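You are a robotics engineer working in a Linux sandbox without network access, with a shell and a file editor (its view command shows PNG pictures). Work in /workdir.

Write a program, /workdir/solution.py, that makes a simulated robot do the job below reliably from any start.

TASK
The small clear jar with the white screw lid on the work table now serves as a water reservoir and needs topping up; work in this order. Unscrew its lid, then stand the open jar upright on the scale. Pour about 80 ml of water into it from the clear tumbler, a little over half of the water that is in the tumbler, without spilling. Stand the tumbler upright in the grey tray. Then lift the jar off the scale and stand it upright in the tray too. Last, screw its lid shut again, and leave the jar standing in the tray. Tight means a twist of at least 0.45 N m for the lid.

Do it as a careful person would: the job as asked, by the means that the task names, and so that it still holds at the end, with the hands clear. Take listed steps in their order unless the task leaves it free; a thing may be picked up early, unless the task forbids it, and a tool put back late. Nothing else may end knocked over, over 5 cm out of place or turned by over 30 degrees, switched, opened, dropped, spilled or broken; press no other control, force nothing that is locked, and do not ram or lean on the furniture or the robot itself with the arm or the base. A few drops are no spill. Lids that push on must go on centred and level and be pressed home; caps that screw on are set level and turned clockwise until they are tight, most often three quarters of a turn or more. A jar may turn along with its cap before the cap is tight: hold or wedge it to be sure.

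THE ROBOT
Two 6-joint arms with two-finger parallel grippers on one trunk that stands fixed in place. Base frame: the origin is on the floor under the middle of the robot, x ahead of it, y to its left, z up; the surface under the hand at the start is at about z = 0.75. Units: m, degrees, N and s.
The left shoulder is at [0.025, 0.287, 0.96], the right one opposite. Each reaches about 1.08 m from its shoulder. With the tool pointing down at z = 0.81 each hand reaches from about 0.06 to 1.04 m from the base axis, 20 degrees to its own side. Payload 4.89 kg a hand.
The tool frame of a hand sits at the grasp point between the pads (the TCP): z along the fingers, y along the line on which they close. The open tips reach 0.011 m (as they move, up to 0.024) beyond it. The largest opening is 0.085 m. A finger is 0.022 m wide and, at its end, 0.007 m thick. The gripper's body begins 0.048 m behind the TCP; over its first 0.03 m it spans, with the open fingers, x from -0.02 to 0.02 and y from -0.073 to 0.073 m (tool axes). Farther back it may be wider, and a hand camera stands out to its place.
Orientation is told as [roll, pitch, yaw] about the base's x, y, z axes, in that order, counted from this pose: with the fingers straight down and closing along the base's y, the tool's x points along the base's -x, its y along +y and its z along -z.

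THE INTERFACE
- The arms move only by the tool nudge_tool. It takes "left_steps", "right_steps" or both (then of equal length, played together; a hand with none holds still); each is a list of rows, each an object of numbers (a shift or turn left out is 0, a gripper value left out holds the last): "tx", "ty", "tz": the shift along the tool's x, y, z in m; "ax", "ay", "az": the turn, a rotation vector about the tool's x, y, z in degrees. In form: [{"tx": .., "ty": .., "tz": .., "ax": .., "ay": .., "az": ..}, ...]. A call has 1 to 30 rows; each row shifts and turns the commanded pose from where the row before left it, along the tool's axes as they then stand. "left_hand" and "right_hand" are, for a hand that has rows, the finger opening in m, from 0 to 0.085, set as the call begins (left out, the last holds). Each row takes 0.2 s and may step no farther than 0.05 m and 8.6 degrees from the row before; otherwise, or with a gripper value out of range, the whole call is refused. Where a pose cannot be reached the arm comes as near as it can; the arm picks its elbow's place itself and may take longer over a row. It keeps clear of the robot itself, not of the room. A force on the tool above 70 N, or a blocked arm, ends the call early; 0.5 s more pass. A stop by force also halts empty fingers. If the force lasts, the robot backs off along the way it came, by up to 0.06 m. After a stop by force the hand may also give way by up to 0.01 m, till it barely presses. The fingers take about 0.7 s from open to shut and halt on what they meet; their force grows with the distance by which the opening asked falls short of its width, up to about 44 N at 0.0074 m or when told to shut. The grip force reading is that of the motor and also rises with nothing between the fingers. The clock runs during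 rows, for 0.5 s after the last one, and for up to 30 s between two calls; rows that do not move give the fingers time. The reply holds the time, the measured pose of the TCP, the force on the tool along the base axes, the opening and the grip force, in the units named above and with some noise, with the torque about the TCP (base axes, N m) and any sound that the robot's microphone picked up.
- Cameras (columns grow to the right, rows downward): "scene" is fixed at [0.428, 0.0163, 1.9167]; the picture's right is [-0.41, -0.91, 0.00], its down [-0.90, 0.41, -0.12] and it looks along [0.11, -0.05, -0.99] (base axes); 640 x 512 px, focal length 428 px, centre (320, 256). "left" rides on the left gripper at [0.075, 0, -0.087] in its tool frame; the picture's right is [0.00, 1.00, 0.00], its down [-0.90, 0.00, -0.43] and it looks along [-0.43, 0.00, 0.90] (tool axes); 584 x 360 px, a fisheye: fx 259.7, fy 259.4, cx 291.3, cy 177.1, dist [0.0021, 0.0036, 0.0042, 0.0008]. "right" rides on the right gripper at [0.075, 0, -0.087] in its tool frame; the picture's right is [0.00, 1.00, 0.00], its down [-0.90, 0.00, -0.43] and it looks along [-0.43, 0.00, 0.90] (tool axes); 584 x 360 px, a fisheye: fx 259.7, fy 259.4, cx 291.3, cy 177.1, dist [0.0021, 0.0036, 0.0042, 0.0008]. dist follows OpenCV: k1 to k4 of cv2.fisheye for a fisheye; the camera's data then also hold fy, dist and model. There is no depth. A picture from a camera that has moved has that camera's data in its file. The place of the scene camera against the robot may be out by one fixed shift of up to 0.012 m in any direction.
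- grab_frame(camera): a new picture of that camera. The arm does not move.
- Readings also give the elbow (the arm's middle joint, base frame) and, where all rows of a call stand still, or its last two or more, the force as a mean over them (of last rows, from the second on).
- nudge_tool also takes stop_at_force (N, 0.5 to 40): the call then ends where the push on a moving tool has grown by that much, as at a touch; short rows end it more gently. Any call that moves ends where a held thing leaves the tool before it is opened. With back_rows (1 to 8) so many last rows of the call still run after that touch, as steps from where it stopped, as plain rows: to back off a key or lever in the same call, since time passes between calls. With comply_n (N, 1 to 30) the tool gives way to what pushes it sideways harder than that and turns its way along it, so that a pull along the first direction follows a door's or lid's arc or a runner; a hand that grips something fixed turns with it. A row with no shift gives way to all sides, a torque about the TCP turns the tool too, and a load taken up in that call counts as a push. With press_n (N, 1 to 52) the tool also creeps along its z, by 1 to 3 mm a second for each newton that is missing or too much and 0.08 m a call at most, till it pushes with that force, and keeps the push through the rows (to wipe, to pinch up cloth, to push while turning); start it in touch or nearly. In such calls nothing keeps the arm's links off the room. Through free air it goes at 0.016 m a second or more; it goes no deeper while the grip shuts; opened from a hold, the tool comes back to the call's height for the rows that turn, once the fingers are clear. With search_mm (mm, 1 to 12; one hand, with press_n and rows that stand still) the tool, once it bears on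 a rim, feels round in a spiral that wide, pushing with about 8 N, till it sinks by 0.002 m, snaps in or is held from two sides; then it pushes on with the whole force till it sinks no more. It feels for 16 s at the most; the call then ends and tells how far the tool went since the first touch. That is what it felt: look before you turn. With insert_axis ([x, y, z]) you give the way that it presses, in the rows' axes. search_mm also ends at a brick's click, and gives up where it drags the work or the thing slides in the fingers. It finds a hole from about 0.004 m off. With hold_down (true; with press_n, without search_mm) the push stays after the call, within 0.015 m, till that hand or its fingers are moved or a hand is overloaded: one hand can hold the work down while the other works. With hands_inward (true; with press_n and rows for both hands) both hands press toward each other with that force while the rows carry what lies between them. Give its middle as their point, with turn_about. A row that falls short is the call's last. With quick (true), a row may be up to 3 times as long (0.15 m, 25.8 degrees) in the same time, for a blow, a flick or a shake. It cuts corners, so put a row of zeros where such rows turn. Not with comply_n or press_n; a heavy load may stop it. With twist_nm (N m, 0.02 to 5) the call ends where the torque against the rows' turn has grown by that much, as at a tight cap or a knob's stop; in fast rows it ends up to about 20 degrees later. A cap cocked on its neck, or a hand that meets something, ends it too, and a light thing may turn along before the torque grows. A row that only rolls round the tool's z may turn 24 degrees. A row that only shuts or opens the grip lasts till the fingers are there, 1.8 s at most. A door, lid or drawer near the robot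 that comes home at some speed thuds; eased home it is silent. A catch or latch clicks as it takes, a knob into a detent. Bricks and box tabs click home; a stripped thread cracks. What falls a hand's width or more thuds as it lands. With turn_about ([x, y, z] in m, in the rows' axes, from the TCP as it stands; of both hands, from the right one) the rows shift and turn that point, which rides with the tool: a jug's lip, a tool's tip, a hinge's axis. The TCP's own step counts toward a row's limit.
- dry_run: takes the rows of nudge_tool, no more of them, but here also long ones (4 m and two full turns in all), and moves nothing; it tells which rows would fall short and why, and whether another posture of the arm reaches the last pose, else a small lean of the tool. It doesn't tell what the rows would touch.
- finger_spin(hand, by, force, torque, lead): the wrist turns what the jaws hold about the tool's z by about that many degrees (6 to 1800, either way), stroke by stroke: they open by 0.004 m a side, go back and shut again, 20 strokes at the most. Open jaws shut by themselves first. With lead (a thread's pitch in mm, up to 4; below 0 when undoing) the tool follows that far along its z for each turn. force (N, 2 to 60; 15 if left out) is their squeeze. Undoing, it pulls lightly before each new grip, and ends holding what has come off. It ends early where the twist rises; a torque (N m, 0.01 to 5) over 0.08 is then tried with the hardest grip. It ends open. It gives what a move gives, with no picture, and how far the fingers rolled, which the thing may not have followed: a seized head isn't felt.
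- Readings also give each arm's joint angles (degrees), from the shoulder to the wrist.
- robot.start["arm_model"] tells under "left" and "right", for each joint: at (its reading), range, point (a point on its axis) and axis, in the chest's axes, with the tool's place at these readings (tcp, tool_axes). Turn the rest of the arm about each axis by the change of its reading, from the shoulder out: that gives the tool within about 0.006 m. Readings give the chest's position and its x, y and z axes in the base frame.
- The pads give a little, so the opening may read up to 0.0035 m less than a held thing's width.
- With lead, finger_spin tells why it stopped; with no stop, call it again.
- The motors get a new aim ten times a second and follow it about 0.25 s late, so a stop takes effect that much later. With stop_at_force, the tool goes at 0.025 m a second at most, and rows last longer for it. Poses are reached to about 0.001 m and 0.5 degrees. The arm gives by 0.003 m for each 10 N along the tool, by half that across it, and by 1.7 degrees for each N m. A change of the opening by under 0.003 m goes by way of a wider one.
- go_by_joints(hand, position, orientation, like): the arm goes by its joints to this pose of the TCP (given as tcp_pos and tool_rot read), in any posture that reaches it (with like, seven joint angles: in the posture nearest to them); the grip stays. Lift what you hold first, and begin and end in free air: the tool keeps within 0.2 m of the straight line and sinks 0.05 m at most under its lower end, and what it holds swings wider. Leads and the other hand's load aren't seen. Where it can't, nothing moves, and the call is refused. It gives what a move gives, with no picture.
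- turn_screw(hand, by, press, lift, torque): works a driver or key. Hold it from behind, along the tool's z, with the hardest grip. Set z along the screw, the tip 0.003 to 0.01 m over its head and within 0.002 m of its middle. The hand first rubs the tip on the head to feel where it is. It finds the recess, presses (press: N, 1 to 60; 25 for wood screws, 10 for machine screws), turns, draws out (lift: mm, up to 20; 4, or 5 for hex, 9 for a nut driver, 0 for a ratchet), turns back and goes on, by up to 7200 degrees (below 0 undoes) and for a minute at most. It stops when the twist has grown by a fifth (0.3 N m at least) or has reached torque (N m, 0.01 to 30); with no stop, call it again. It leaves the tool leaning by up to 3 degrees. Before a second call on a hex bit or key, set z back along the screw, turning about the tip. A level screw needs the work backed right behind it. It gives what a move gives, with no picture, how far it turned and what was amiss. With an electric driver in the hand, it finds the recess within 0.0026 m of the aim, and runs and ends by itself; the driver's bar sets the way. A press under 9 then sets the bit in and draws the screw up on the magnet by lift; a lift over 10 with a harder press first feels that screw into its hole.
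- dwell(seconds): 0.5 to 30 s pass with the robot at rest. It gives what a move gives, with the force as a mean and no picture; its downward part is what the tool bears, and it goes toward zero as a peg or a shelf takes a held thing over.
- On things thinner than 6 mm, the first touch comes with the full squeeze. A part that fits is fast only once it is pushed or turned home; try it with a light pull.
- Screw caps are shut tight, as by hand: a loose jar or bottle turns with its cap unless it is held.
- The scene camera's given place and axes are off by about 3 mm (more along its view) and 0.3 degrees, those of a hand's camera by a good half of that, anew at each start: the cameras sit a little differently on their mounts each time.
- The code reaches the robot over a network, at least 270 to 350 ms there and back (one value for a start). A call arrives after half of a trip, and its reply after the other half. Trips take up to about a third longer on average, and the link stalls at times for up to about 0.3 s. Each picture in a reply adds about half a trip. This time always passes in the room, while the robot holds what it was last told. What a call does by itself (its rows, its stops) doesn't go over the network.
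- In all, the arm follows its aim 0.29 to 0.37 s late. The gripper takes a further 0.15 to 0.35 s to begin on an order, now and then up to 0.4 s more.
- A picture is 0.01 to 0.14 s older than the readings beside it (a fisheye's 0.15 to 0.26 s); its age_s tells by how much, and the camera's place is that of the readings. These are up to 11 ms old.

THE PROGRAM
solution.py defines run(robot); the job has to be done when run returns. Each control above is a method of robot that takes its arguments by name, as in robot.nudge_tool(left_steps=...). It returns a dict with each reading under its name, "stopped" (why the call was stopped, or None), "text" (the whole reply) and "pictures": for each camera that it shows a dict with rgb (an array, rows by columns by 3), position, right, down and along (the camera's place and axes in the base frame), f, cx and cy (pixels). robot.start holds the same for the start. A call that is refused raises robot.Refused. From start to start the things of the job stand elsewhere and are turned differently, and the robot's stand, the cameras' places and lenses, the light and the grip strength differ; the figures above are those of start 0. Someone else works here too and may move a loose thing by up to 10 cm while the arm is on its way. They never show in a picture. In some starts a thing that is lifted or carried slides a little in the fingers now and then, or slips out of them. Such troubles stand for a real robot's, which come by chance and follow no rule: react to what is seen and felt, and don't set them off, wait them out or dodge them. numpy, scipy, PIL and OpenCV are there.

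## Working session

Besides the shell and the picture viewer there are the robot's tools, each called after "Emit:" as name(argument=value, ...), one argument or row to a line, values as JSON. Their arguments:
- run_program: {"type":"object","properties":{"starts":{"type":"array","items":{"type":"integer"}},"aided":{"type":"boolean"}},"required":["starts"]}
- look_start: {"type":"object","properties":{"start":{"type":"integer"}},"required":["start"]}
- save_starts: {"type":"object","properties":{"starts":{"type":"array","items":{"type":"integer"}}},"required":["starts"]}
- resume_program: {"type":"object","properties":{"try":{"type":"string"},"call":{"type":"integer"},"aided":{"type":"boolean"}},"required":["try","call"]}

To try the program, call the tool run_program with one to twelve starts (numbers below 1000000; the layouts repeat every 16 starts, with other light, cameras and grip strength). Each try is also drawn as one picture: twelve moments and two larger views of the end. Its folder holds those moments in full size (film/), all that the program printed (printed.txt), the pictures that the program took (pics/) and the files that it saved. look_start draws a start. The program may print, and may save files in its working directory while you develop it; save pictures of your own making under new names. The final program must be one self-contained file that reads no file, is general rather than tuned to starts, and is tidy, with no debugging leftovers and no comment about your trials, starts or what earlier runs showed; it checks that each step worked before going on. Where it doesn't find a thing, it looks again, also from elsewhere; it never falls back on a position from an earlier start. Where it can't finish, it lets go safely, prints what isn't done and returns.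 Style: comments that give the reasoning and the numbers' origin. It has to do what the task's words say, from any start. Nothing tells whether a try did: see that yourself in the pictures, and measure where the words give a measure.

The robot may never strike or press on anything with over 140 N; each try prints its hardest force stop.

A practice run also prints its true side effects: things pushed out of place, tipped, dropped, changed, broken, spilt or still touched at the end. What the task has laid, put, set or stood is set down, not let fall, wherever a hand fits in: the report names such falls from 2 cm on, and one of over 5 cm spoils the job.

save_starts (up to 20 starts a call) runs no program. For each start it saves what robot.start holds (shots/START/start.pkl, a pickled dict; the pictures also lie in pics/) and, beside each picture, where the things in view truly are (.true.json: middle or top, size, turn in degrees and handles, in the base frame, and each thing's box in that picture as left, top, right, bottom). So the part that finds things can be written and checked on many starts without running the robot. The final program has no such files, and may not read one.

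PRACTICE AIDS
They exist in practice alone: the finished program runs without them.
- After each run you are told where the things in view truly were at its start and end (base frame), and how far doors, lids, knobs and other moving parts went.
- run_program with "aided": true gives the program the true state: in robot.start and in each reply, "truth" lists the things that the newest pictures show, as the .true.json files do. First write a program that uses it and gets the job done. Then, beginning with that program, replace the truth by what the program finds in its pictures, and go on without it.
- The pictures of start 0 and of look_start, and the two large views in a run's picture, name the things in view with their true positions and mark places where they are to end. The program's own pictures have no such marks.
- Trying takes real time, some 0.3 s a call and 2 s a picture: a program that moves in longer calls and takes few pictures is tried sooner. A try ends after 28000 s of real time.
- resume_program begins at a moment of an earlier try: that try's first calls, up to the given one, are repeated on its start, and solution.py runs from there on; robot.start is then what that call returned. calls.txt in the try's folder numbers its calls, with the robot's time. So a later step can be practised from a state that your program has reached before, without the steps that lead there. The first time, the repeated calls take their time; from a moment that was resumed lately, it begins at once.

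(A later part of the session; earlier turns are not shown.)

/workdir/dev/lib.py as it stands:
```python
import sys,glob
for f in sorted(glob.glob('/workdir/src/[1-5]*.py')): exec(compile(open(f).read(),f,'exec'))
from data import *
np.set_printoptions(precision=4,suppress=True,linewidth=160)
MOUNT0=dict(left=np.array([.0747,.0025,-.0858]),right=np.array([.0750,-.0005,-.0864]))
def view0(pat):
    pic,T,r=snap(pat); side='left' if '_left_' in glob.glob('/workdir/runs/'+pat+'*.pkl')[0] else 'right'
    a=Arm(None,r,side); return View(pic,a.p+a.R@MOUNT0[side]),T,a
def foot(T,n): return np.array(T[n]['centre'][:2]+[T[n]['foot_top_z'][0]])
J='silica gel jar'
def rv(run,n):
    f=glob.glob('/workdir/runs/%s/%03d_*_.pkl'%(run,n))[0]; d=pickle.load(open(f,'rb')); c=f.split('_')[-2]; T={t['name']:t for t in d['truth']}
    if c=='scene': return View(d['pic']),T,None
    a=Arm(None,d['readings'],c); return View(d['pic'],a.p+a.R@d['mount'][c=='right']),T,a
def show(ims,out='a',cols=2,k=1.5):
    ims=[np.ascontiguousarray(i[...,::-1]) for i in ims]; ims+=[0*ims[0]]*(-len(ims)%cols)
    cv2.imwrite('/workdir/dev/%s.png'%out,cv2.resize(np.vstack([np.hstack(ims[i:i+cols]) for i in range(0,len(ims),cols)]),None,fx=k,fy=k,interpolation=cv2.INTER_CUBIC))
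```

Emit:
run_program(
  starts=[3,4,6,7,11,15,8,13,14,16,17,18],
  aided=true,
)

```text
start 3: the program ran to its end; ended at 479 s after 187 calls; force stops 0; side effects: none; picture: runs/021_start3/film.png
truly, at the start (base frame, m): silica gel jar middle [0.434, -0.3, 0.809], turned -170.0 degrees; kitchen scale pan top [0.728, 0.06, 0.768], turned -90.0 degrees; tumbler middle [0.48, 0.128, 0.796], turned -138.0 degrees; print tray top [0.933, 0.224, 0.753], turned -95.0 degrees; lid middle [0.434, -0.3, 0.864], turned -170.0 degrees; printed gear middle [0.64, -0.182, 0.759], turned -56.0 degrees; printed gear middle [0.66, -0.13, 0.759], turned -90.0 degrees; printed gear middle [0.688, -0.175, 0.759], turned -73.0 degrees; hex key middle [0.7, 0.26, 0.752], turned -10.0 degrees; pliers middle [0.688, -0.408, 0.758], turned -20.0 degrees
truly, at the end (base frame, m): silica gel jar middle [0.902, 0.19, 0.813], turned -87.0 degrees; kitchen scale pan top [0.728, 0.06, 0.768], turned -90.0 degrees; tumbler middle [0.917, 0.299, 0.8], turned -137.0 degrees; print tray top [0.933, 0.224, 0.753], turned -94.0 degrees; sanding block middle [0.66, -0.52, 0.765], turned 5.0 degrees; pliers middle [0.688, -0.408, 0.758], turned -20.0 degrees; marker pen middle [0.645, -0.66, 0.759], turned -78.0 degrees; sponge middle [0.835, -0.535, 0.766]; scrap cup middle [0.79, -0.67, 0.783], turned -90.0 degrees; printed gear middle [0.64, -0.182, 0.759], turned -56.0 degrees; printed gear middle [0.688, -0.175, 0.759], turned -73.0 degrees; support scrap middle [0.807, -0.67, 0.76], turned -10.0 degrees; printed gear middle [0.66, -0.13, 0.759], turned -90.0 degrees; rubber stamp middle [0.65, -0.8, 0.789], turned -90.0 degrees
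truly, parts that move: kitchen scale tare button slides from 0 (shut) to 2 (open) mm: -0 at the start, -0 to -0 on the way, -0 at the end
Poured 79 ml of 80.
Done.

start 4: the program ran to its end; ended at 366 s after 127 calls; force stops 0; side effects: none; picture: runs/021_start4/film.png
truly, at the start (base frame, m): silica gel jar middle [0.54, -0.245, 0.809], turned -50.0 degrees; kitchen scale pan top [0.728, 0.01, 0.768], turned -90.0 degrees; tumbler middle [0.453, -0.025, 0.796], turned 68.0 degrees; print tray top [0.957, 0.087, 0.753], turned -84.0 degrees; lid middle [0.54, -0.245, 0.864], turned -50.0 degrees
truly, at the end (base frame, m): silica gel jar middle [0.931, 0.047, 0.813], turned 21.0 degrees; kitchen scale pan top [0.728, 0.01, 0.768], turned -90.0 degrees; tumbler middle [0.923, 0.156, 0.8], turned 74.0 degrees; print tray top [0.957, 0.087, 0.753], turned -84.0 degrees; pliers middle [0.688, -0.458, 0.758], turned -20.0 degrees; sanding block middle [0.66, -0.57, 0.765], turned 5.0 degrees; printed gear middle [0.64, -0.232, 0.759], turned -56.0 degrees; printed gear middle [0.688, -0.225, 0.759], turned -73.0 degrees; sponge middle [0.835, -0.585, 0.766]; marker pen middle [0.645, -0.71, 0.759], turned -78.0 degrees; printed gear middle [0.66, -0.18, 0.759], turned -90.0 degrees; scrap cup middle [0.79, -0.72, 0.783], turned -90.0 degrees; support scrap middle [0.782, -0.734, 0.76], turned -50.0 degrees; printed block middle [0.835, -0.19, 0.761], turned -86.0 degrees
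truly, parts that move: kitchen scale tare button slides from 0 (shut) to 2 (open) mm: -0 at the start, -0 to -0 on the way, -0 at the end
Poured 78 ml of 80.
Done.

start 6: the program ran to its end; ended at 385 s after 137 calls; force stops 0; side effects: none; picture: runs/021_start6/film.png
truly, at the start (base frame, m): silica gel jar middle [0.644, -0.302, 0.809], turned 169.0 degrees; kitchen scale pan top [0.728, 0.06, 0.768], turned -90.0 degrees; tumbler middle [0.443, 0.022, 0.796], turned -69.0 degrees; print tray top [0.935, 0.18, 0.753], turned -90.0 degrees; lid middle [0.644, -0.302, 0.864], turned 169.0 degrees
truly, at the end (base frame, m): silica gel jar middle [0.905, 0.143, 0.813], turned -134.0 degrees; kitchen scale pan top [0.728, 0.06, 0.768], turned -90.0 degrees; tumbler middle [0.911, 0.256, 0.8], turned -60.0 degrees; print tray top [0.935, 0.18, 0.753], turned -90.0 degrees; sanding block middle [0.66, -0.52, 0.765], turned 5.0 degrees; pliers middle [0.688, -0.407, 0.758], turned -20.0 degrees; marker pen middle [0.645, -0.66, 0.759], turned -78.0 degrees; sponge middle [0.835, -0.535, 0.766]; scrap cup middle [0.79, -0.67, 0.783], turned -90.0 degrees; printed gear middle [0.64, -0.182, 0.759], turned -56.0 degrees; support scrap middle [0.807, -0.67, 0.76], turned -10.0 degrees; printed gear middle [0.688, -0.175, 0.759], turned -73.0 degrees; printed gear middle [0.66, -0.13, 0.759], turned -90.0 degrees; rubber stamp middle [0.65, -0.8, 0.789], turned -90.0 degrees
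truly, parts that move: kitchen scale tare button slides from 0 (shut) to 2 (open) mm: -0 at the start, -0 to -0 on the way, -0 at the end
Poured 78 ml of 80.
Done.

start 7: the program ran to its end; ended at 406 s after 144 calls; force stops 0; side effects: none; picture: runs/021_start7/film.png
truly, at the start (base frame, m): silica gel jar middle [0.535, -0.259, 0.809], turned -16.0 degrees; kitchen scale pan top [0.728, 0.11, 0.768], turned -90.0 degrees; tumbler middle [0.361, 0.129, 0.796], turned 139.0 degrees; print tray top [0.935, 0.23, 0.753], turned -90.0 degrees; lid middle [0.535, -0.259, 0.864], turned -16.0 degrees; kitchen scale tare button middle [0.624, 0.055, 0.769], slid to -0.0 (shut 0.0, open 0.002)
truly, at the end (base frame, m): silica gel jar middle [0.91, 0.195, 0.813], turned 33.0 degrees; kitchen scale pan top [0.728, 0.11, 0.768], turned -90.0 degrees; tumbler middle [0.91, 0.301, 0.8], turned 122.0 degrees; print tray top [0.935, 0.23, 0.753], turned -90.0 degrees; sanding block middle [0.66, -0.47, 0.765], turned 5.0 degrees; pliers middle [0.688, -0.358, 0.758], turned -20.0 degrees; marker pen middle [0.645, -0.61, 0.759], turned -78.0 degrees; sponge middle [0.835, -0.485, 0.766]; scrap cup middle [0.79, -0.62, 0.783], turned -90.0 degrees; rubber stamp middle [0.65, -0.75, 0.789], turned -90.0 degrees; printed gear middle [0.64, -0.132, 0.759], turned -56.0 degrees; printed gear middle [0.688, -0.125, 0.759], turned -73.0 degrees; hex key middle [0.7, 0.31, 0.752], turned -10.0 degrees
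truly, parts that move: kitchen scale tare button slides from 0 (shut) to 2 (open) mm: -0 at the start, -0 to -0 on the way, -0 at the end
Poured 79 ml of 80.
Done.

start 11: the program ran to its end; ended at 405 s after 146 calls; force stops 0; side effects: none; picture: runs/021_start11/film.png
truly, at the start (base frame, m): silica gel jar middle [0.414, -0.327, 0.809], turned -18.0 degrees; kitchen scale pan top [0.728, 0.06, 0.768], turned -90.0 degrees; tumbler middle [0.59, 0.264, 0.796], turned -173.0 degrees; print tray top [0.94, 0.192, 0.753], turned -91.0 degrees; lid middle [0.414, -0.327, 0.864], turned -18.0 degrees; printed gear middle [0.64, -0.182, 0.759], turned -56.0 degrees; printed gear middle [0.66, -0.13, 0.759], turned -90.0 degrees; printed gear middle [0.688, -0.175, 0.759], turned -73.0 degrees; kitchen scale tare button middle [0.624, 0.005, 0.769], slid to -0.0 (shut 0.0, open 0.002); pliers middle [0.688, -0.408, 0.758], turned -20.0 degrees
truly, at the end (base frame, m): silica gel jar middle [0.911, 0.16, 0.813], turned 69.0 degrees; kitchen scale pan top [0.728, 0.06, 0.768], turned -90.0 degrees; tumbler middle [0.919, 0.268, 0.8], turned -134.0 degrees; print tray top [0.94, 0.192, 0.753], turned -91.0 degrees; sanding block middle [0.66, -0.52, 0.765], turned 5.0 degrees; pliers middle [0.688, -0.408, 0.758], turned -20.0 degrees; marker pen middle [0.645, -0.66, 0.759], turned -78.0 degrees; sponge middle [0.835, -0.535, 0.766]; scrap cup middle [0.79, -0.67, 0.783], turned -90.0 degrees; printed gear middle [0.64, -0.182, 0.759], turned -56.0 degrees; printed gear middle [0.688, -0.175, 0.759], turned -73.0 degrees; support scrap middle [0.807, -0.67, 0.76], turned -10.0 degrees; printed gear middle [0.66, -0.13, 0.759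], turned -90.0 degrees; rubber stamp middle [0.65, -0.8, 0.789], turned -90.0 degrees
truly, parts that move: kitchen scale tare button slides from 0 (shut) to 2 (open) mm: -0 at the start, -0 to -0 on the way, -0 at the end
Poured 78 ml of 80.
Done.

start 15: the program ran to its end; ended at 427 s after 149 calls; force stops 0; side effects: none; picture: runs/021_start15/film.png
truly, at the start (base frame, m): silica gel jar middle [0.439, -0.265, 0.809], turned -139.0 degrees; kitchen scale pan top [0.778, 0.06, 0.768], turned -90.0 degrees; tumbler middle [0.488, 0.086, 0.796], turned -111.0 degrees; print tray top [0.985, 0.18, 0.753], turned -90.0 degrees; lid middle [0.439, -0.265, 0.864], turned -140.0 degrees; kitchen scale tare button middle [0.674, 0.005, 0.769], slid to -0.0 (shut 0.0, open 0.002); kitchen scale middle [0.76, 0.06, 0.759], turned -90.0 degrees; printed gear middle [0.69, -0.182, 0.759], turned -56.0 degrees
truly, at the end (base frame, m): silica gel jar middle [0.956, 0.145, 0.813], turned -94.0 degrees; kitchen scale pan top [0.778, 0.06, 0.768], turned -90.0 degrees; tumbler middle [0.963, 0.254, 0.8], turned -106.0 degrees; print tray top [0.985, 0.18, 0.753], turned -90.0 degrees; sanding block middle [0.71, -0.52, 0.765], turned 5.0 degrees; pliers middle [0.738, -0.407, 0.758], turned -20.0 degrees; marker pen middle [0.695, -0.66, 0.759], turned -78.0 degrees; sponge middle [0.885, -0.535, 0.766]; printed gear middle [0.69, -0.182, 0.759], turned -56.0 degrees; scrap cup middle [0.84, -0.67, 0.783], turned -90.0 degrees; printed gear middle [0.738, -0.175, 0.759], turned -73.0 degrees; support scrap middle [0.832, -0.684, 0.76], turned -50.0 degrees; support scrap middle [0.857, -0.67, 0.76], turned -10.0 degrees; printed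 gear middle [0.71, -0.13, 0.759], turned -90.0 degrees; rubber stamp middle [0.7, -0.8, 0.789], turned -90.0 degrees
truly, parts that move: kitchen scale tare button slides from 0 (shut) to 2 (open) mm: -0 at the start, -0 to -0 on the way, -0 at the end
Poured 81 ml of 80.
Done.

start 8: the program ran to its end; ended at 404 s after 147 calls; force stops 0; side effects: none; picture: runs/021_start8/film.png
truly, at the start (base frame, m): silica gel jar middle [0.488, -0.085, 0.809], turned 107.0 degrees; kitchen scale pan top [0.728, 0.11, 0.768], turned -90.0 degrees; tumbler middle [0.522, 0.282, 0.796], turned -100.0 degrees; print tray top [0.953, 0.183, 0.753], turned 79.0 degrees; lid middle [0.488, -0.085, 0.864], turned 107.0 degrees; hex key middle [0.7, 0.31, 0.752], turned -10.0 degrees; kitchen scale tare button middle [0.624, 0.055, 0.769], slid to -0.0 (shut 0.0, open 0.002); printed gear middle [0.64, -0.132, 0.759], turned -56.0 degrees; kitchen scale middle [0.71, 0.11, 0.759], turned -90.0 degrees; printed gear middle [0.66, -0.08, 0.759], turned -90.0 degrees; printed gear middle [0.688, -0.125, 0.759], turned -73.0 degrees
truly, at the end (base frame, m): silica gel jar middle [0.915, 0.135, 0.813], turned 109.0 degrees; kitchen scale pan top [0.728, 0.11, 0.768], turned -90.0 degrees; tumbler middle [0.945, 0.239, 0.8], turned -128.0 degrees; print tray top [0.953, 0.183, 0.753], turned 79.0 degrees; sanding block middle [0.66, -0.47, 0.765], turned 5.0 degrees; pliers middle [0.688, -0.357, 0.758], turned -20.0 degrees; marker pen middle [0.645, -0.61, 0.759], turned -78.0 degrees; sponge middle [0.835, -0.485, 0.766]; scrap cup middle [0.79, -0.62, 0.783], turned -90.0 degrees; printed gear middle [0.64, -0.132, 0.759], turned -56.0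 degrees; printed gear middle [0.688, -0.125, 0.759], turned -73.0 degrees; hex key middle [0.7, 0.31, 0.752], turned -10.0 degrees
truly, parts that move: kitchen scale tare button slides from 0 (shut) to 2 (open) mm: -0 at the start, -0 to -0 on the way, -0 at the end
The jar slipped; taking it again.
Poured 78 ml of 80.
Done.

start 13: the program ran to its end; ended at 443 s after 170 calls; force stops 0; side effects: none; picture: runs/021_start13/film.png
truly, at the start (base frame, m): silica gel jar middle [0.501, -0.207, 0.809], turned -143.0 degrees; kitchen scale pan top [0.778, 0.01, 0.768], turned -90.0 degrees; tumbler middle [0.557, 0.004, 0.796], turned -173.0 degrees; print tray top [1.002, 0.027, 0.753], turned 86.0 degrees; lid middle [0.501, -0.207, 0.864], turned -143.0 degrees; printed gear middle [0.69, -0.232, 0.759], turned -56.0 degrees; printed gear middle [0.738, -0.225, 0.759], turned -73.0 degrees; printed gear middle [0.71, -0.18, 0.759], turned -90.0 degrees; pliers middle [0.738, -0.458, 0.758], turned -20.0 degrees; hex key middle [0.75, 0.21, 0.752], turned -10.0 degrees; kitchen scale tare button middle [0.674, -0.045, 0.769], slid to -0.0 (shut 0.0, open 0.002); sanding block middle [0.71, -0.57, 0.765], turned 5.0 degrees; kitchen scale middle [0.76, 0.01, 0.759], turned -90.0 degrees
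truly, at the end (base frame, m): silica gel jar middle [0.97, -0.012, 0.813], turned -62.0 degrees; kitchen scale pan top [0.778, 0.01, 0.768], turned -90.0 degrees; tumbler middle [0.987, 0.101, 0.8], turned -161.0 degrees; print tray top [1.002, 0.027, 0.753], turned 87.0 degrees; pliers middle [0.738, -0.458, 0.758], turned -20.0 degrees; sanding block middle [0.71, -0.57, 0.765], turned 5.0 degrees; printed gear middle [0.69, -0.232, 0.759], turned -56.0 degrees; printed gear middle [0.738, -0.225, 0.759], turned -73.0 degrees; sponge middle [0.885, -0.585, 0.766]; printed gear middle [0.71, -0.18, 0.759], turned -90.0 degrees; scrap cup middle [0.84, -0.72, 0.783], turned -90.0 degrees
truly, parts that move: kitchen scale tare button slides from 0 (shut) to 2 (open) mm: -0 at the start, -0 to -0 on the way, -0 at the end
Poured 79 ml of 80.
Done.

start 14: the program ran to its end; ended at 387 s after 134 calls; force stops 0; side effects: none; picture: runs/021_start14/film.png
truly, at the start (base frame, m): silica gel jar middle [0.652, -0.212, 0.809], turned 180.0 degrees; kitchen scale pan top [0.728, 0.11, 0.768], turned -90.0 degrees; tumbler middle [0.501, 0.276, 0.796], turned -155.0 degrees; print tray top [0.935, 0.23, 0.753], turned -90.0 degrees; lid middle [0.652, -0.212, 0.864], turned 180.0 degrees; printed gear middle [0.64, -0.132, 0.759], turned -56.0 degrees; printed gear middle [0.66, -0.08, 0.759], turned -90.0 degrees; printed gear middle [0.688, -0.125, 0.759], turned -73.0 degrees; hex key middle [0.7, 0.31, 0.752], turned -10.0 degrees; pliers middle [0.688, -0.358, 0.758], turned -20.0 degrees; kitchen scale tare button middle [0.624, 0.055, 0.769], slid to -0.0 (shut 0.0, open 0.002); kitchen scale middle [0.71, 0.11, 0.759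], turned -90.0 degrees
truly, at the end (base frame, m): silica gel jar middle [0.905, 0.198, 0.813], turned -140.0 degrees; kitchen scale pan top [0.728, 0.11, 0.768], turned -90.0 degrees; tumbler middle [0.914, 0.303, 0.8], turned -174.0 degrees; print tray top [0.935, 0.23, 0.753], turned -90.0 degrees; sanding block middle [0.66, -0.47, 0.765], turned 5.0 degrees; pliers middle [0.688, -0.358, 0.758], turned -20.0 degrees; marker pen middle [0.645, -0.61, 0.759], turned -78.0 degrees; sponge middle [0.835, -0.485, 0.766]; scrap cup middle [0.79, -0.62, 0.783], turned -90.0 degrees; support scrap middle [0.807, -0.62, 0.76], turned -10.0 degrees; rubber stamp middle [0.65, -0.75, 0.789], turned -90.0 degrees; printed gear middle [0.64, -0.132, 0.759], turned -56.0 degrees; printed gear middle [0.688, -0.125, 0.759], turned -73.0 degrees; hex key middle [0.7, 0.31, 0.752], turned -10.0 degrees
truly, parts that move: kitchen scale tare button slides from 0 (shut) to 2 (open) mm: -0 at the start, -0 to -0 on the way, -0 at the end
Poured 79 ml of 80.
Done.

start 16: the program ran to its end; ended at 387 s after 141 calls; force stops 0; side effects: none; picture: runs/021_start16/film.png
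truly, at the start (base frame, m): silica gel jar middle [0.506, -0.427, 0.809], turned 172.0 degrees; kitchen scale pan top [0.728, 0.06, 0.768], turned -90.0 degrees; tumbler middle [0.385, 0.084, 0.796], turned 74.0 degrees; print tray top [0.937, 0.137, 0.753], turned -86.0 degrees; lid middle [0.506, -0.427, 0.864], turned 172.0 degrees; pliers middle [0.688, -0.408, 0.758], turned -20.0 degrees; sanding block middle [0.66, -0.52, 0.765], turned 5.0 degrees; kitchen scale tare button middle [0.624, 0.005, 0.769], slid to -0.0 (shut 0.0, open 0.002); printed gear middle [0.64, -0.182, 0.759], turned -56.0 degrees; kitchen scale middle [0.71, 0.06, 0.759], turned -90.0 degrees; printed gear middle [0.688, -0.175, 0.759], turned -73.0 degrees
truly, at the end (base frame, m): silica gel jar middle [0.912, 0.102, 0.813], turned -101.0 degrees; kitchen scale pan top [0.728, 0.06, 0.768], turned -90.0 degrees; tumbler middle [0.907, 0.207, 0.8], turned 80.0 degrees; print tray top [0.937, 0.137, 0.753], turned -86.0 degrees; sanding block middle [0.66, -0.52, 0.765], turned 5.0 degrees; pliers middle [0.688, -0.408, 0.758], turned -20.0 degrees; marker pen middle [0.645, -0.66, 0.759], turned -78.0 degrees; sponge middle [0.835, -0.535, 0.766]; scrap cup middle [0.79, -0.67, 0.783], turned -90.0 degrees; printed gear middle [0.64, -0.182, 0.759], turned -56.0 degrees; support scrap middle [0.782, -0.684, 0.76], turned -50.0 degrees; printed gear middle [0.688, -0.175, 0.759], turned -73.0 degrees; support scrap middle [0.807, -0.67, 0.76], turned -10.0 degrees; printed gear middle [0.66, -0.13, 0.759], turned -90.0 degrees; rubber stamp middle [0.65, -0.8, 0.789], turned -90.0 degrees
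truly, parts that move: kitchen scale tare button slides from 0 (shut) to 2 (open) mm: -0 at the start, -0 to -0 on the way, -0 at the end
Poured 79 ml of 80.
Done.

start 17: the program ran to its end; ended at 413 s after 145 calls; force stops 0; side effects: none; picture: runs/021_start17/film.png
truly, at the start (base frame, m): silica gel jar middle [0.401, -0.178, 0.809], turned -79.0 degrees; kitchen scale pan top [0.728, 0.11, 0.768], turned -90.0 degrees; tumbler middle [0.458, 0.12, 0.796], turned -22.0 degrees; print tray top [0.935, 0.23, 0.753], turned -90.0 degrees; lid middle [0.401, -0.178, 0.864], turned -79.0 degrees; printed gear middle [0.64, -0.132, 0.759], turned -56.0 degrees; printed gear middle [0.66, -0.08, 0.759], turned -90.0 degrees; kitchen scale tare button middle [0.624, 0.055, 0.769], slid to -0.0 (shut 0.0, open 0.002); printed gear middle [0.688, -0.125, 0.759], turned -73.0 degrees; kitchen scale middle [0.71, 0.11, 0.759], turned -90.0 degrees; hex key middle [0.7, 0.31, 0.752], turned -10.0 degrees
truly, at the end (base frame, m): silica gel jar middle [0.907, 0.195, 0.813], turned -16.0 degrees; kitchen scale pan top [0.728, 0.11, 0.768], turned -90.0 degrees; tumbler middle [0.911, 0.304, 0.8], turned -22.0 degrees; print tray top [0.935, 0.23, 0.753], turned -90.0 degrees; sanding block middle [0.66, -0.47, 0.765], turned 5.0 degrees; pliers middle [0.688, -0.357, 0.758], turned -20.0 degrees; marker pen middle [0.645, -0.61, 0.759], turned -78.0 degrees; sponge middle [0.835, -0.485, 0.766]; scrap cup middle [0.79, -0.62, 0.783], turned -90.0 degrees; printed gear middle [0.64, -0.132, 0.759], turned -56.0 degrees; printed gear middle [0.688, -0.125, 0.759], turned -73.0 degrees; hex key middle [0.7, 0.31, 0.752], turned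 -10.0 degrees
truly, parts that move: kitchen scale tare button slides from 0 (shut) to 2 (open) mm: -0 at the start, -0 to -0 on the way, -0 at the end
Poured 80 ml of 80.
Done.

start 18: the program ran to its end; ended at 417 s after 153 calls; force stops 0; side effects: none; picture: runs/021_start18/film.png
truly, at the start (base frame, m): silica gel jar middle [0.366, -0.283, 0.809], turned -3.0 degrees; kitchen scale pan top [0.728, 0.01, 0.768], turned -90.0 degrees; tumbler middle [0.468, 0.052, 0.796], turned 129.0 degrees; print tray top [0.935, 0.13, 0.753], turned -90.0 degrees; pliers middle [0.688, -0.458, 0.758], turned -20.0 degrees; lid middle [0.366, -0.283, 0.864], turned -3.0 degrees; printed gear middle [0.64, -0.232, 0.759], turned -56.0 degrees; sanding block middle [0.66, -0.57, 0.765], turned 5.0 degrees; kitchen scale tare button middle [0.624, -0.045, 0.769], slid to -0.0 (shut 0.0, open 0.002); printed gear middle [0.688, -0.225, 0.759], turned -73.0 degrees; kitchen scale middle [0.71, 0.01, 0.759], turned -90.0 degrees; hex key middle [0.7, 0.21, 0.752], turned -10.0 degrees; printed gear middle [0.66, -0.18, 0.759], turned -90.0 degrees
truly, at the end (base frame, m): silica gel jar middle [0.912, 0.096, 0.813], turned 89.0 degrees; kitchen scale pan top [0.728, 0.01, 0.768], turned -90.0 degrees; tumbler middle [0.914, 0.201, 0.8], turned 126.0 degrees; print tray top [0.935, 0.13, 0.753], turned -90.0 degrees; pliers middle [0.688, -0.458, 0.758], turned -20.0 degrees; sanding block middle [0.66, -0.57, 0.765], turned 5.0 degrees; printed gear middle [0.64, -0.232, 0.759], turned -56.0 degrees; printed gear middle [0.688, -0.225, 0.759], turned -73.0 degrees; sponge middle [0.835, -0.585, 0.766]; marker pen middle [0.645, -0.71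, 0.759], turned -78.0 degrees; printed gear middle [0.66, -0.18, 0.759], turned -90.0 degrees; scrap cup middle [0.79, -0.72, 0.783], turned -90.0 degrees; printed block middle [0.835, -0.19, 0.761], turned -86.0 degrees
truly, parts that move: kitchen scale tare button slides from 0 (shut) to 2 (open) mm: -0 at the start, -0 to -0 on the way, -0 at the end
Poured 78 ml of 80.
Done.
```

```bash
cd /workdir && for r in runs/021_*; do echo "== $r"; grep -h "weigh\|tighten\|lay_lid_on\|lid_on_jar\|PRINT\|choose_grip\|hunt" $r/log.txt | sed 's/cpu.*//' | cut -c1-110 | grep -v "hunt ('\(tray\|scale\)" | awk '{$1="";$2=""; printf "%s |", $0} END {print ""}' | cut -c1-900; grep -B1 "tighten" $r/log.txt | grep -o "Tz [-0-9.]*"; done; cat dev/mv.py; cd dev; python mv.py 021
```

```text
== runs/021_start11
  0.0] hunt ('jar', [0.414, -0.3263], '') |  0.0] hunt ('tumbler', [0.5887, 0.2641], '') |  19.9] choose_grip ('jar', 50, -213) |  66.0] choose_grip ('jar', 1, -183) |  80.4] lid_on_jar ([0.5419, -0.1009, 0.8558], 'jar', [0.5407, -0.1, 0.75]) |  183.4] choose_grip ('tumbler', 16, -219) |  216.9] weigh 184 |  228.7] weigh 262 |  234.7] PRINT Poured 78 ml of 80. |  273.6] choose_grip ('jar', 1, -153) |  lid_on_jar (None, 'jar', [0.9108, 0.1582, 0.754]) |  choose_grip ('lid', 0, -10) |  lay_lid_on [-0.0006, -0.0009, 0.1101] |  tighten True |  lid_on_jar ([0.9099, 0.1588, 0.8606], 'jar', [0.9116, 0.1605, 0.7529]) |  PRINT Done. |
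Tz 0.68
== runs/021_start13
  0.0] hunt ('jar', [0.4996, -0.2079], '') |  0.0] hunt ('tumbler', [0.5553, 0.0022], '') |  19.4] choose_grip ('jar', 7, -192) |  36.1] lid_on_jar ([0.5011, -0.2073, 0.856], 'jar', [0.5014, -0.2069, 0.75]) |  152.4] choose_grip ('tumbler', 16, -207) |  193.8] weigh 184 |  207.1] weigh 263 |  213.3] PRINT Poured 79 ml of 80. |  253.3] choose_grip ('jar', 1, -159) |  lid_on_jar (None, 'jar', [0.9702, -0.0104, 0.754]) |  choose_grip ('lid', 35, 50) |  lay_lid_on [-0.0004, 0.0002, 0.1085] |  tighten True |  lid_on_jar ([0.969, -0.0125, 0.8606], 'jar', [0.9699, -0.0116, 0.7542]) |  PRINT Done. |
Tz 0.69
== runs/021_start14
  0.0] hunt ('jar', [0.6505, -0.2122], '') |  0.0] hunt ('tumbler', [0.4994, 0.2748], '') |  20.2] choose_grip ('jar', 1, -189) |  36.4] lid_on_jar ([0.6519, -0.2114, 0.8562], 'jar', [0.6523, -0.2113, 0.75]) |  141.1] choose_grip ('tumbler', 16, -162) |  180.9] weigh 184 |  193.9] weigh 263 |  200.0] PRINT Poured 79 ml of 80. |  238.6] choose_grip ('jar', 1, -150) |  283.7] lid_on_jar (None, 'jar', [0.9047, 0.1978, 0.754]) |  283.7] choose_grip ('lid', 0, -20) |  lay_lid_on [-0.0011, -0.0008, 0.1091] |  tighten True |  lid_on_jar ([0.9034, 0.1981, 0.8607], 'jar', [0.9047, 0.1988, 0.7537]) |  PRINT Done. |
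Tz 0.67
== runs/021_start15
  0.0] hunt ('jar', [0.4408, -0.2624], '') |  0.0] hunt ('tumbler', [0.4865, 0.0857], '') |  20.6] choose_grip ('jar', 7, -192) |  37.6] lid_on_jar ([0.4384, -0.2645, 0.8562], 'jar', [0.4388, -0.2648, 0.75]) |  167.4] choose_grip ('tumbler', 16, -183) |  210.8] weigh 184 |  224.3] weigh 265 |  230.5] PRINT Poured 81 ml of 80. |  272.5] choose_grip ('jar', 1, -156) |  lid_on_jar (None, 'jar', [0.9546, 0.1449, 0.754]) |  choose_grip ('lid', 15, -115) |  lay_lid_on [-0.0017, -0.0006, 0.1106] |  tighten True |  lid_on_jar ([0.9542, 0.1445, 0.8607], 'jar', [0.9576, 0.1458, 0.7522]) |  PRINT Done. |
Tz 0.71
== runs/021_start16
  0.0] hunt ('jar', [0.5048, -0.4265], '') |  0.0] hunt ('tumbler', [0.3846, 0.086], '') |  18.7] choose_grip ('jar', 1, -219) |  63.3] lid_on_jar ([0.5407, -0.1006, 0.856], 'jar', [0.5403, -0.1011, 0.75]) |  163.6] choose_grip ('tumbler', 16, -195) |  209.2] weigh 184 |  220.9] weigh 263 |  226.9] PRINT Poured 79 ml of 80. |  260.8] choose_grip ('jar', 1, -153) |  lid_on_jar (None, 'jar', [0.9117, 0.1015, 0.754]) |  choose_grip ('lid', 15, 50) |  lay_lid_on [-0.0006, -0.0003, 0.1091] |  tighten True |  lid_on_jar ([0.9105, 0.1004, 0.8608], 'jar', [0.9113, 0.1014, 0.7538]) |  PRINT Done. |
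Tz 0.69
== runs/021_start17
  0.0] hunt ('jar', [0.4008, -0.1776], '') |  0.0] hunt ('tumbler', [0.4583, 0.1208], '') |  21.0] choose_grip ('jar', 50, -183) |  64.0] choose_grip ('jar', 1, -186) |  78.7] lid_on_jar ([0.5385, -0.0989, 0.8562], 'jar', [0.5389, -0.0993, 0.75]) |  180.7] choose_grip ('tumbler', 16, -180) |  222.2] weigh 184 |  234.1] weigh 264 |  240.3] PRINT Poured 80 ml of 80. |  279.0] choose_grip ('jar', 1, -150) |  lid_on_jar (None, 'jar', [0.9068, 0.1946, 0.754]) |  choose_grip ('lid', 0, -5) |  lay_lid_on [-0.0, -0.0006, 0.1091] |  tighten True |  lid_on_jar ([0.9056, 0.194, 0.8608], 'jar', [0.907, 0.1949, 0.7538]) |  PRINT Done. |
Tz 0.7
== runs/021_start18
  0.0] hunt ('jar', [0.3672, -0.2824], '') |  0.0] hunt ('tumbler', [0.4693, 0.0518], '') |  19.4] choose_grip ('jar', 50, -210) |  66.9] choose_grip ('jar', 1, -174) |  82.6] lid_on_jar ([0.5382, -0.0993, 0.8567], 'jar', [0.5392, -0.0996, 0.75]) |  182.4] choose_grip ('tumbler', 16, -189) |  222.6] weigh 184 |  234.1] weigh 262 |  240.1] PRINT Poured 78 ml of 80. |  275.3] choose_grip ('jar', 1, -156) |  lid_on_jar (None, 'jar', [0.911, 0.0945, 0.754]) |  choose_grip ('lid', 15, 50) |  lay_lid_on [-0.0009, -0.0001, 0.1101] |  tighten True |  lid_on_jar ([0.9104, 0.0946, 0.8608], 'jar', [0.9123, 0.0959, 0.7532]) |  PRINT Done. |
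Tz 0.72
== runs/021_start3
  0.0] hunt ('jar', [0.4335, -0.2993], '') |  0.0] hunt ('tumbler', [0.4787, 0.1291], '') |  19.9] choose_grip ('jar', 50, -204) |  65.5] choose_grip ('jar', 1, -183) |  80.5] lid_on_jar ([0.5397, -0.1022, 0.856], 'jar', [0.539, -0.1021, 0.75]) |  178.3] choose_grip ('tumbler', 16, -177) |  218.9] weigh 184 |  231.5] weigh 263 |  237.4] PRINT Poured 79 ml of 80. |  choose_grip ('jar', 1, -153) |  lid_on_jar (None, 'jar', [0.9009, 0.1913, 0.754]) |  choose_grip ('lid', 0, 0) |  lay_lid_on [-0.0003, -0.0011, 0.1095] |  tighten True |  lid_on_jar ([0.9004, 0.1893, 0.8626], 'jar', [0.9024, 0.1908, 0.7533]) |  lay_lid_on [-0.0006, -0.0006, 0.109] |  tighten True |  lid_on_jar ([0.901, 0.1898, 0.8606], 'jar', [0.9024, 0.1904, 0.7534]) |  PRINT Done. |
Tz 0.66
Tz 0.73
== runs/021_start4
  0.0] hunt ('jar', [0.5386, -0.2449], '') |  0.0] hunt ('tumbler', [0.4515, -0.0234], '') |  19.5] choose_grip ('jar', 1, -198) |  34.1] lid_on_jar ([0.5405, -0.2469, 0.8558], 'jar', [0.5402, -0.2464, 0.75]) |  132.9] choose_grip ('tumbler', 16, -201) |  175.5] weigh 184 |  187.6] weigh 262 |  193.6] PRINT Poured 78 ml of 80. |  229.2] choose_grip ('jar', 1, -156) |  270.0] lid_on_jar (None, 'jar', [0.9319, 0.0465, 0.754]) |  270.0] choose_grip ('lid', 25, 55) |  lay_lid_on [-0.0009, -0.0011, 0.1101] |  tighten True |  lid_on_jar ([0.9309, 0.0458, 0.8606], 'jar', [0.9321, 0.0478, 0.7527]) |  PRINT Done. |
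Tz 0.7
== runs/021_start6
  0.0] hunt ('jar', [0.6422, -0.301], '') |  0.0] hunt ('tumbler', [0.4431, 0.0241], '') |  21.2] choose_grip ('jar', 1, -201) |  59.3] lid_on_jar ([0.5379, -0.0996, 0.8566], 'jar', [0.5401, -0.0998, 0.7504]) |  160.0] choose_grip ('tumbler', 16, -192) |  203.7] weigh 184 |  215.5] weigh 262 |  221.4] PRINT Poured 78 ml of 80. |  258.1] choose_grip ('jar', 1, -153) |  lid_on_jar (None, 'jar', [0.9059, 0.1432, 0.754]) |  choose_grip ('lid', 0, -10) |  lay_lid_on [-0.0001, -0.0005, 0.1084] |  tighten True |  lid_on_jar ([0.9042, 0.1428, 0.8609], 'jar', [0.9052, 0.1432, 0.7543]) |  PRINT Done. |
Tz 0.66
== runs/021_start7
  0.0] hunt ('jar', [0.5337, -0.2601], '') |  0.0] hunt ('tumbler', [0.3607, 0.1292], '') |  18.9] choose_grip ('jar', 1, -201) |  33.5] lid_on_jar ([0.5343, -0.2608, 0.8557], 'jar', [0.534, -0.2599, 0.75]) |  143.1] choose_grip ('tumbler', 45, -183) |  184.8] choose_grip ('tumbler', 16, -186) |  223.0] weigh 184 |  234.7] weigh 263 |  240.8] PRINT Poured 79 ml of 80. |  277.0] choose_grip ('jar', 1, -150) |  lid_on_jar (None, 'jar', [0.9094, 0.1944, 0.754]) |  choose_grip ('lid', 0, -10) |  lay_lid_on [0.0002, 0.0, 0.1087] |  tighten True |  lid_on_jar ([0.9082, 0.1931, 0.8603], 'jar', [0.9091, 0.1941, 0.7535]) |  PRINT Done. |
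Tz 0.67
== runs/021_start8
  0.0] hunt ('jar', [0.4887, -0.0863], '') |  0.0] hunt ('tumbler', [0.5214, 0.2819], '') |  21.1] choose_grip ('jar', 1, -147) |  38.2] lid_on_jar ([0.4878, -0.0844, 0.8563], 'jar', [0.488, -0.0847, 0.75]) |  113.9] PRINT The jar slipped; taking it again. |  121.1] choose_grip ('jar', 1, -150) |  168.8] choose_grip ('tumbler', 16, -159) |  208.7] weigh 184 |  220.4] weigh 262 |  226.7] PRINT Poured 78 ml of 80. |  265.3] choose_grip ('jar', 1, -150) |  lid_on_jar (None, 'jar', [0.914, 0.1355, 0.754]) |  choose_grip ('lid', 0, -20) |  lay_lid_on [-0.0008, -0.0006, 0.1093] |  tighten True |  lid_on_jar ([0.9136, 0.1347, 0.8607], 'jar', [0.9156, 0.1353, 0.7533]) |  PRINT Done. |
Tz 0.7
from lib import *
import os
# every change of a thing's true place between pictures while it is not near a hand, and each sight's error
import re
for run in sorted(glob.glob('/workdir/runs/'+sys.argv[1]+'*')):
    last={}; out=[]
    for f in sorted(glob.glob(run+'/[0-9]*_.pkl')):
        d=pickle.load(open(f,'rb')); n=os.path.basename(f)[:3]
        for t in d['truth']:
            k=t['name']
            if k in('printed gear','support scrap'): continue
            c=np.array(t.get('centre',t.get('top')))
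            if k in last and norm((c-last[k][1])[:2])>.004 and (k not in(J,'tumbler','lid') or (c[2]<.812 and abs(c[2]-last[k][1][2])<.002 and norm(c-last[k][1])<.13)): out.append('%s %s>%s %s'%(k[:9],last[k][0],n,np.round((c-last[k][1])[:2]*1000)))
            last[k]=n,c
    print(run[-7:],out)
start11 []
start13 []
start14 []
start15 []
start16 []
start17 []
start18 []
_start3 []
_start4 []
_start6 []
_start7 []
_start8 ['silica ge 034>039 [14.  9.]']
```

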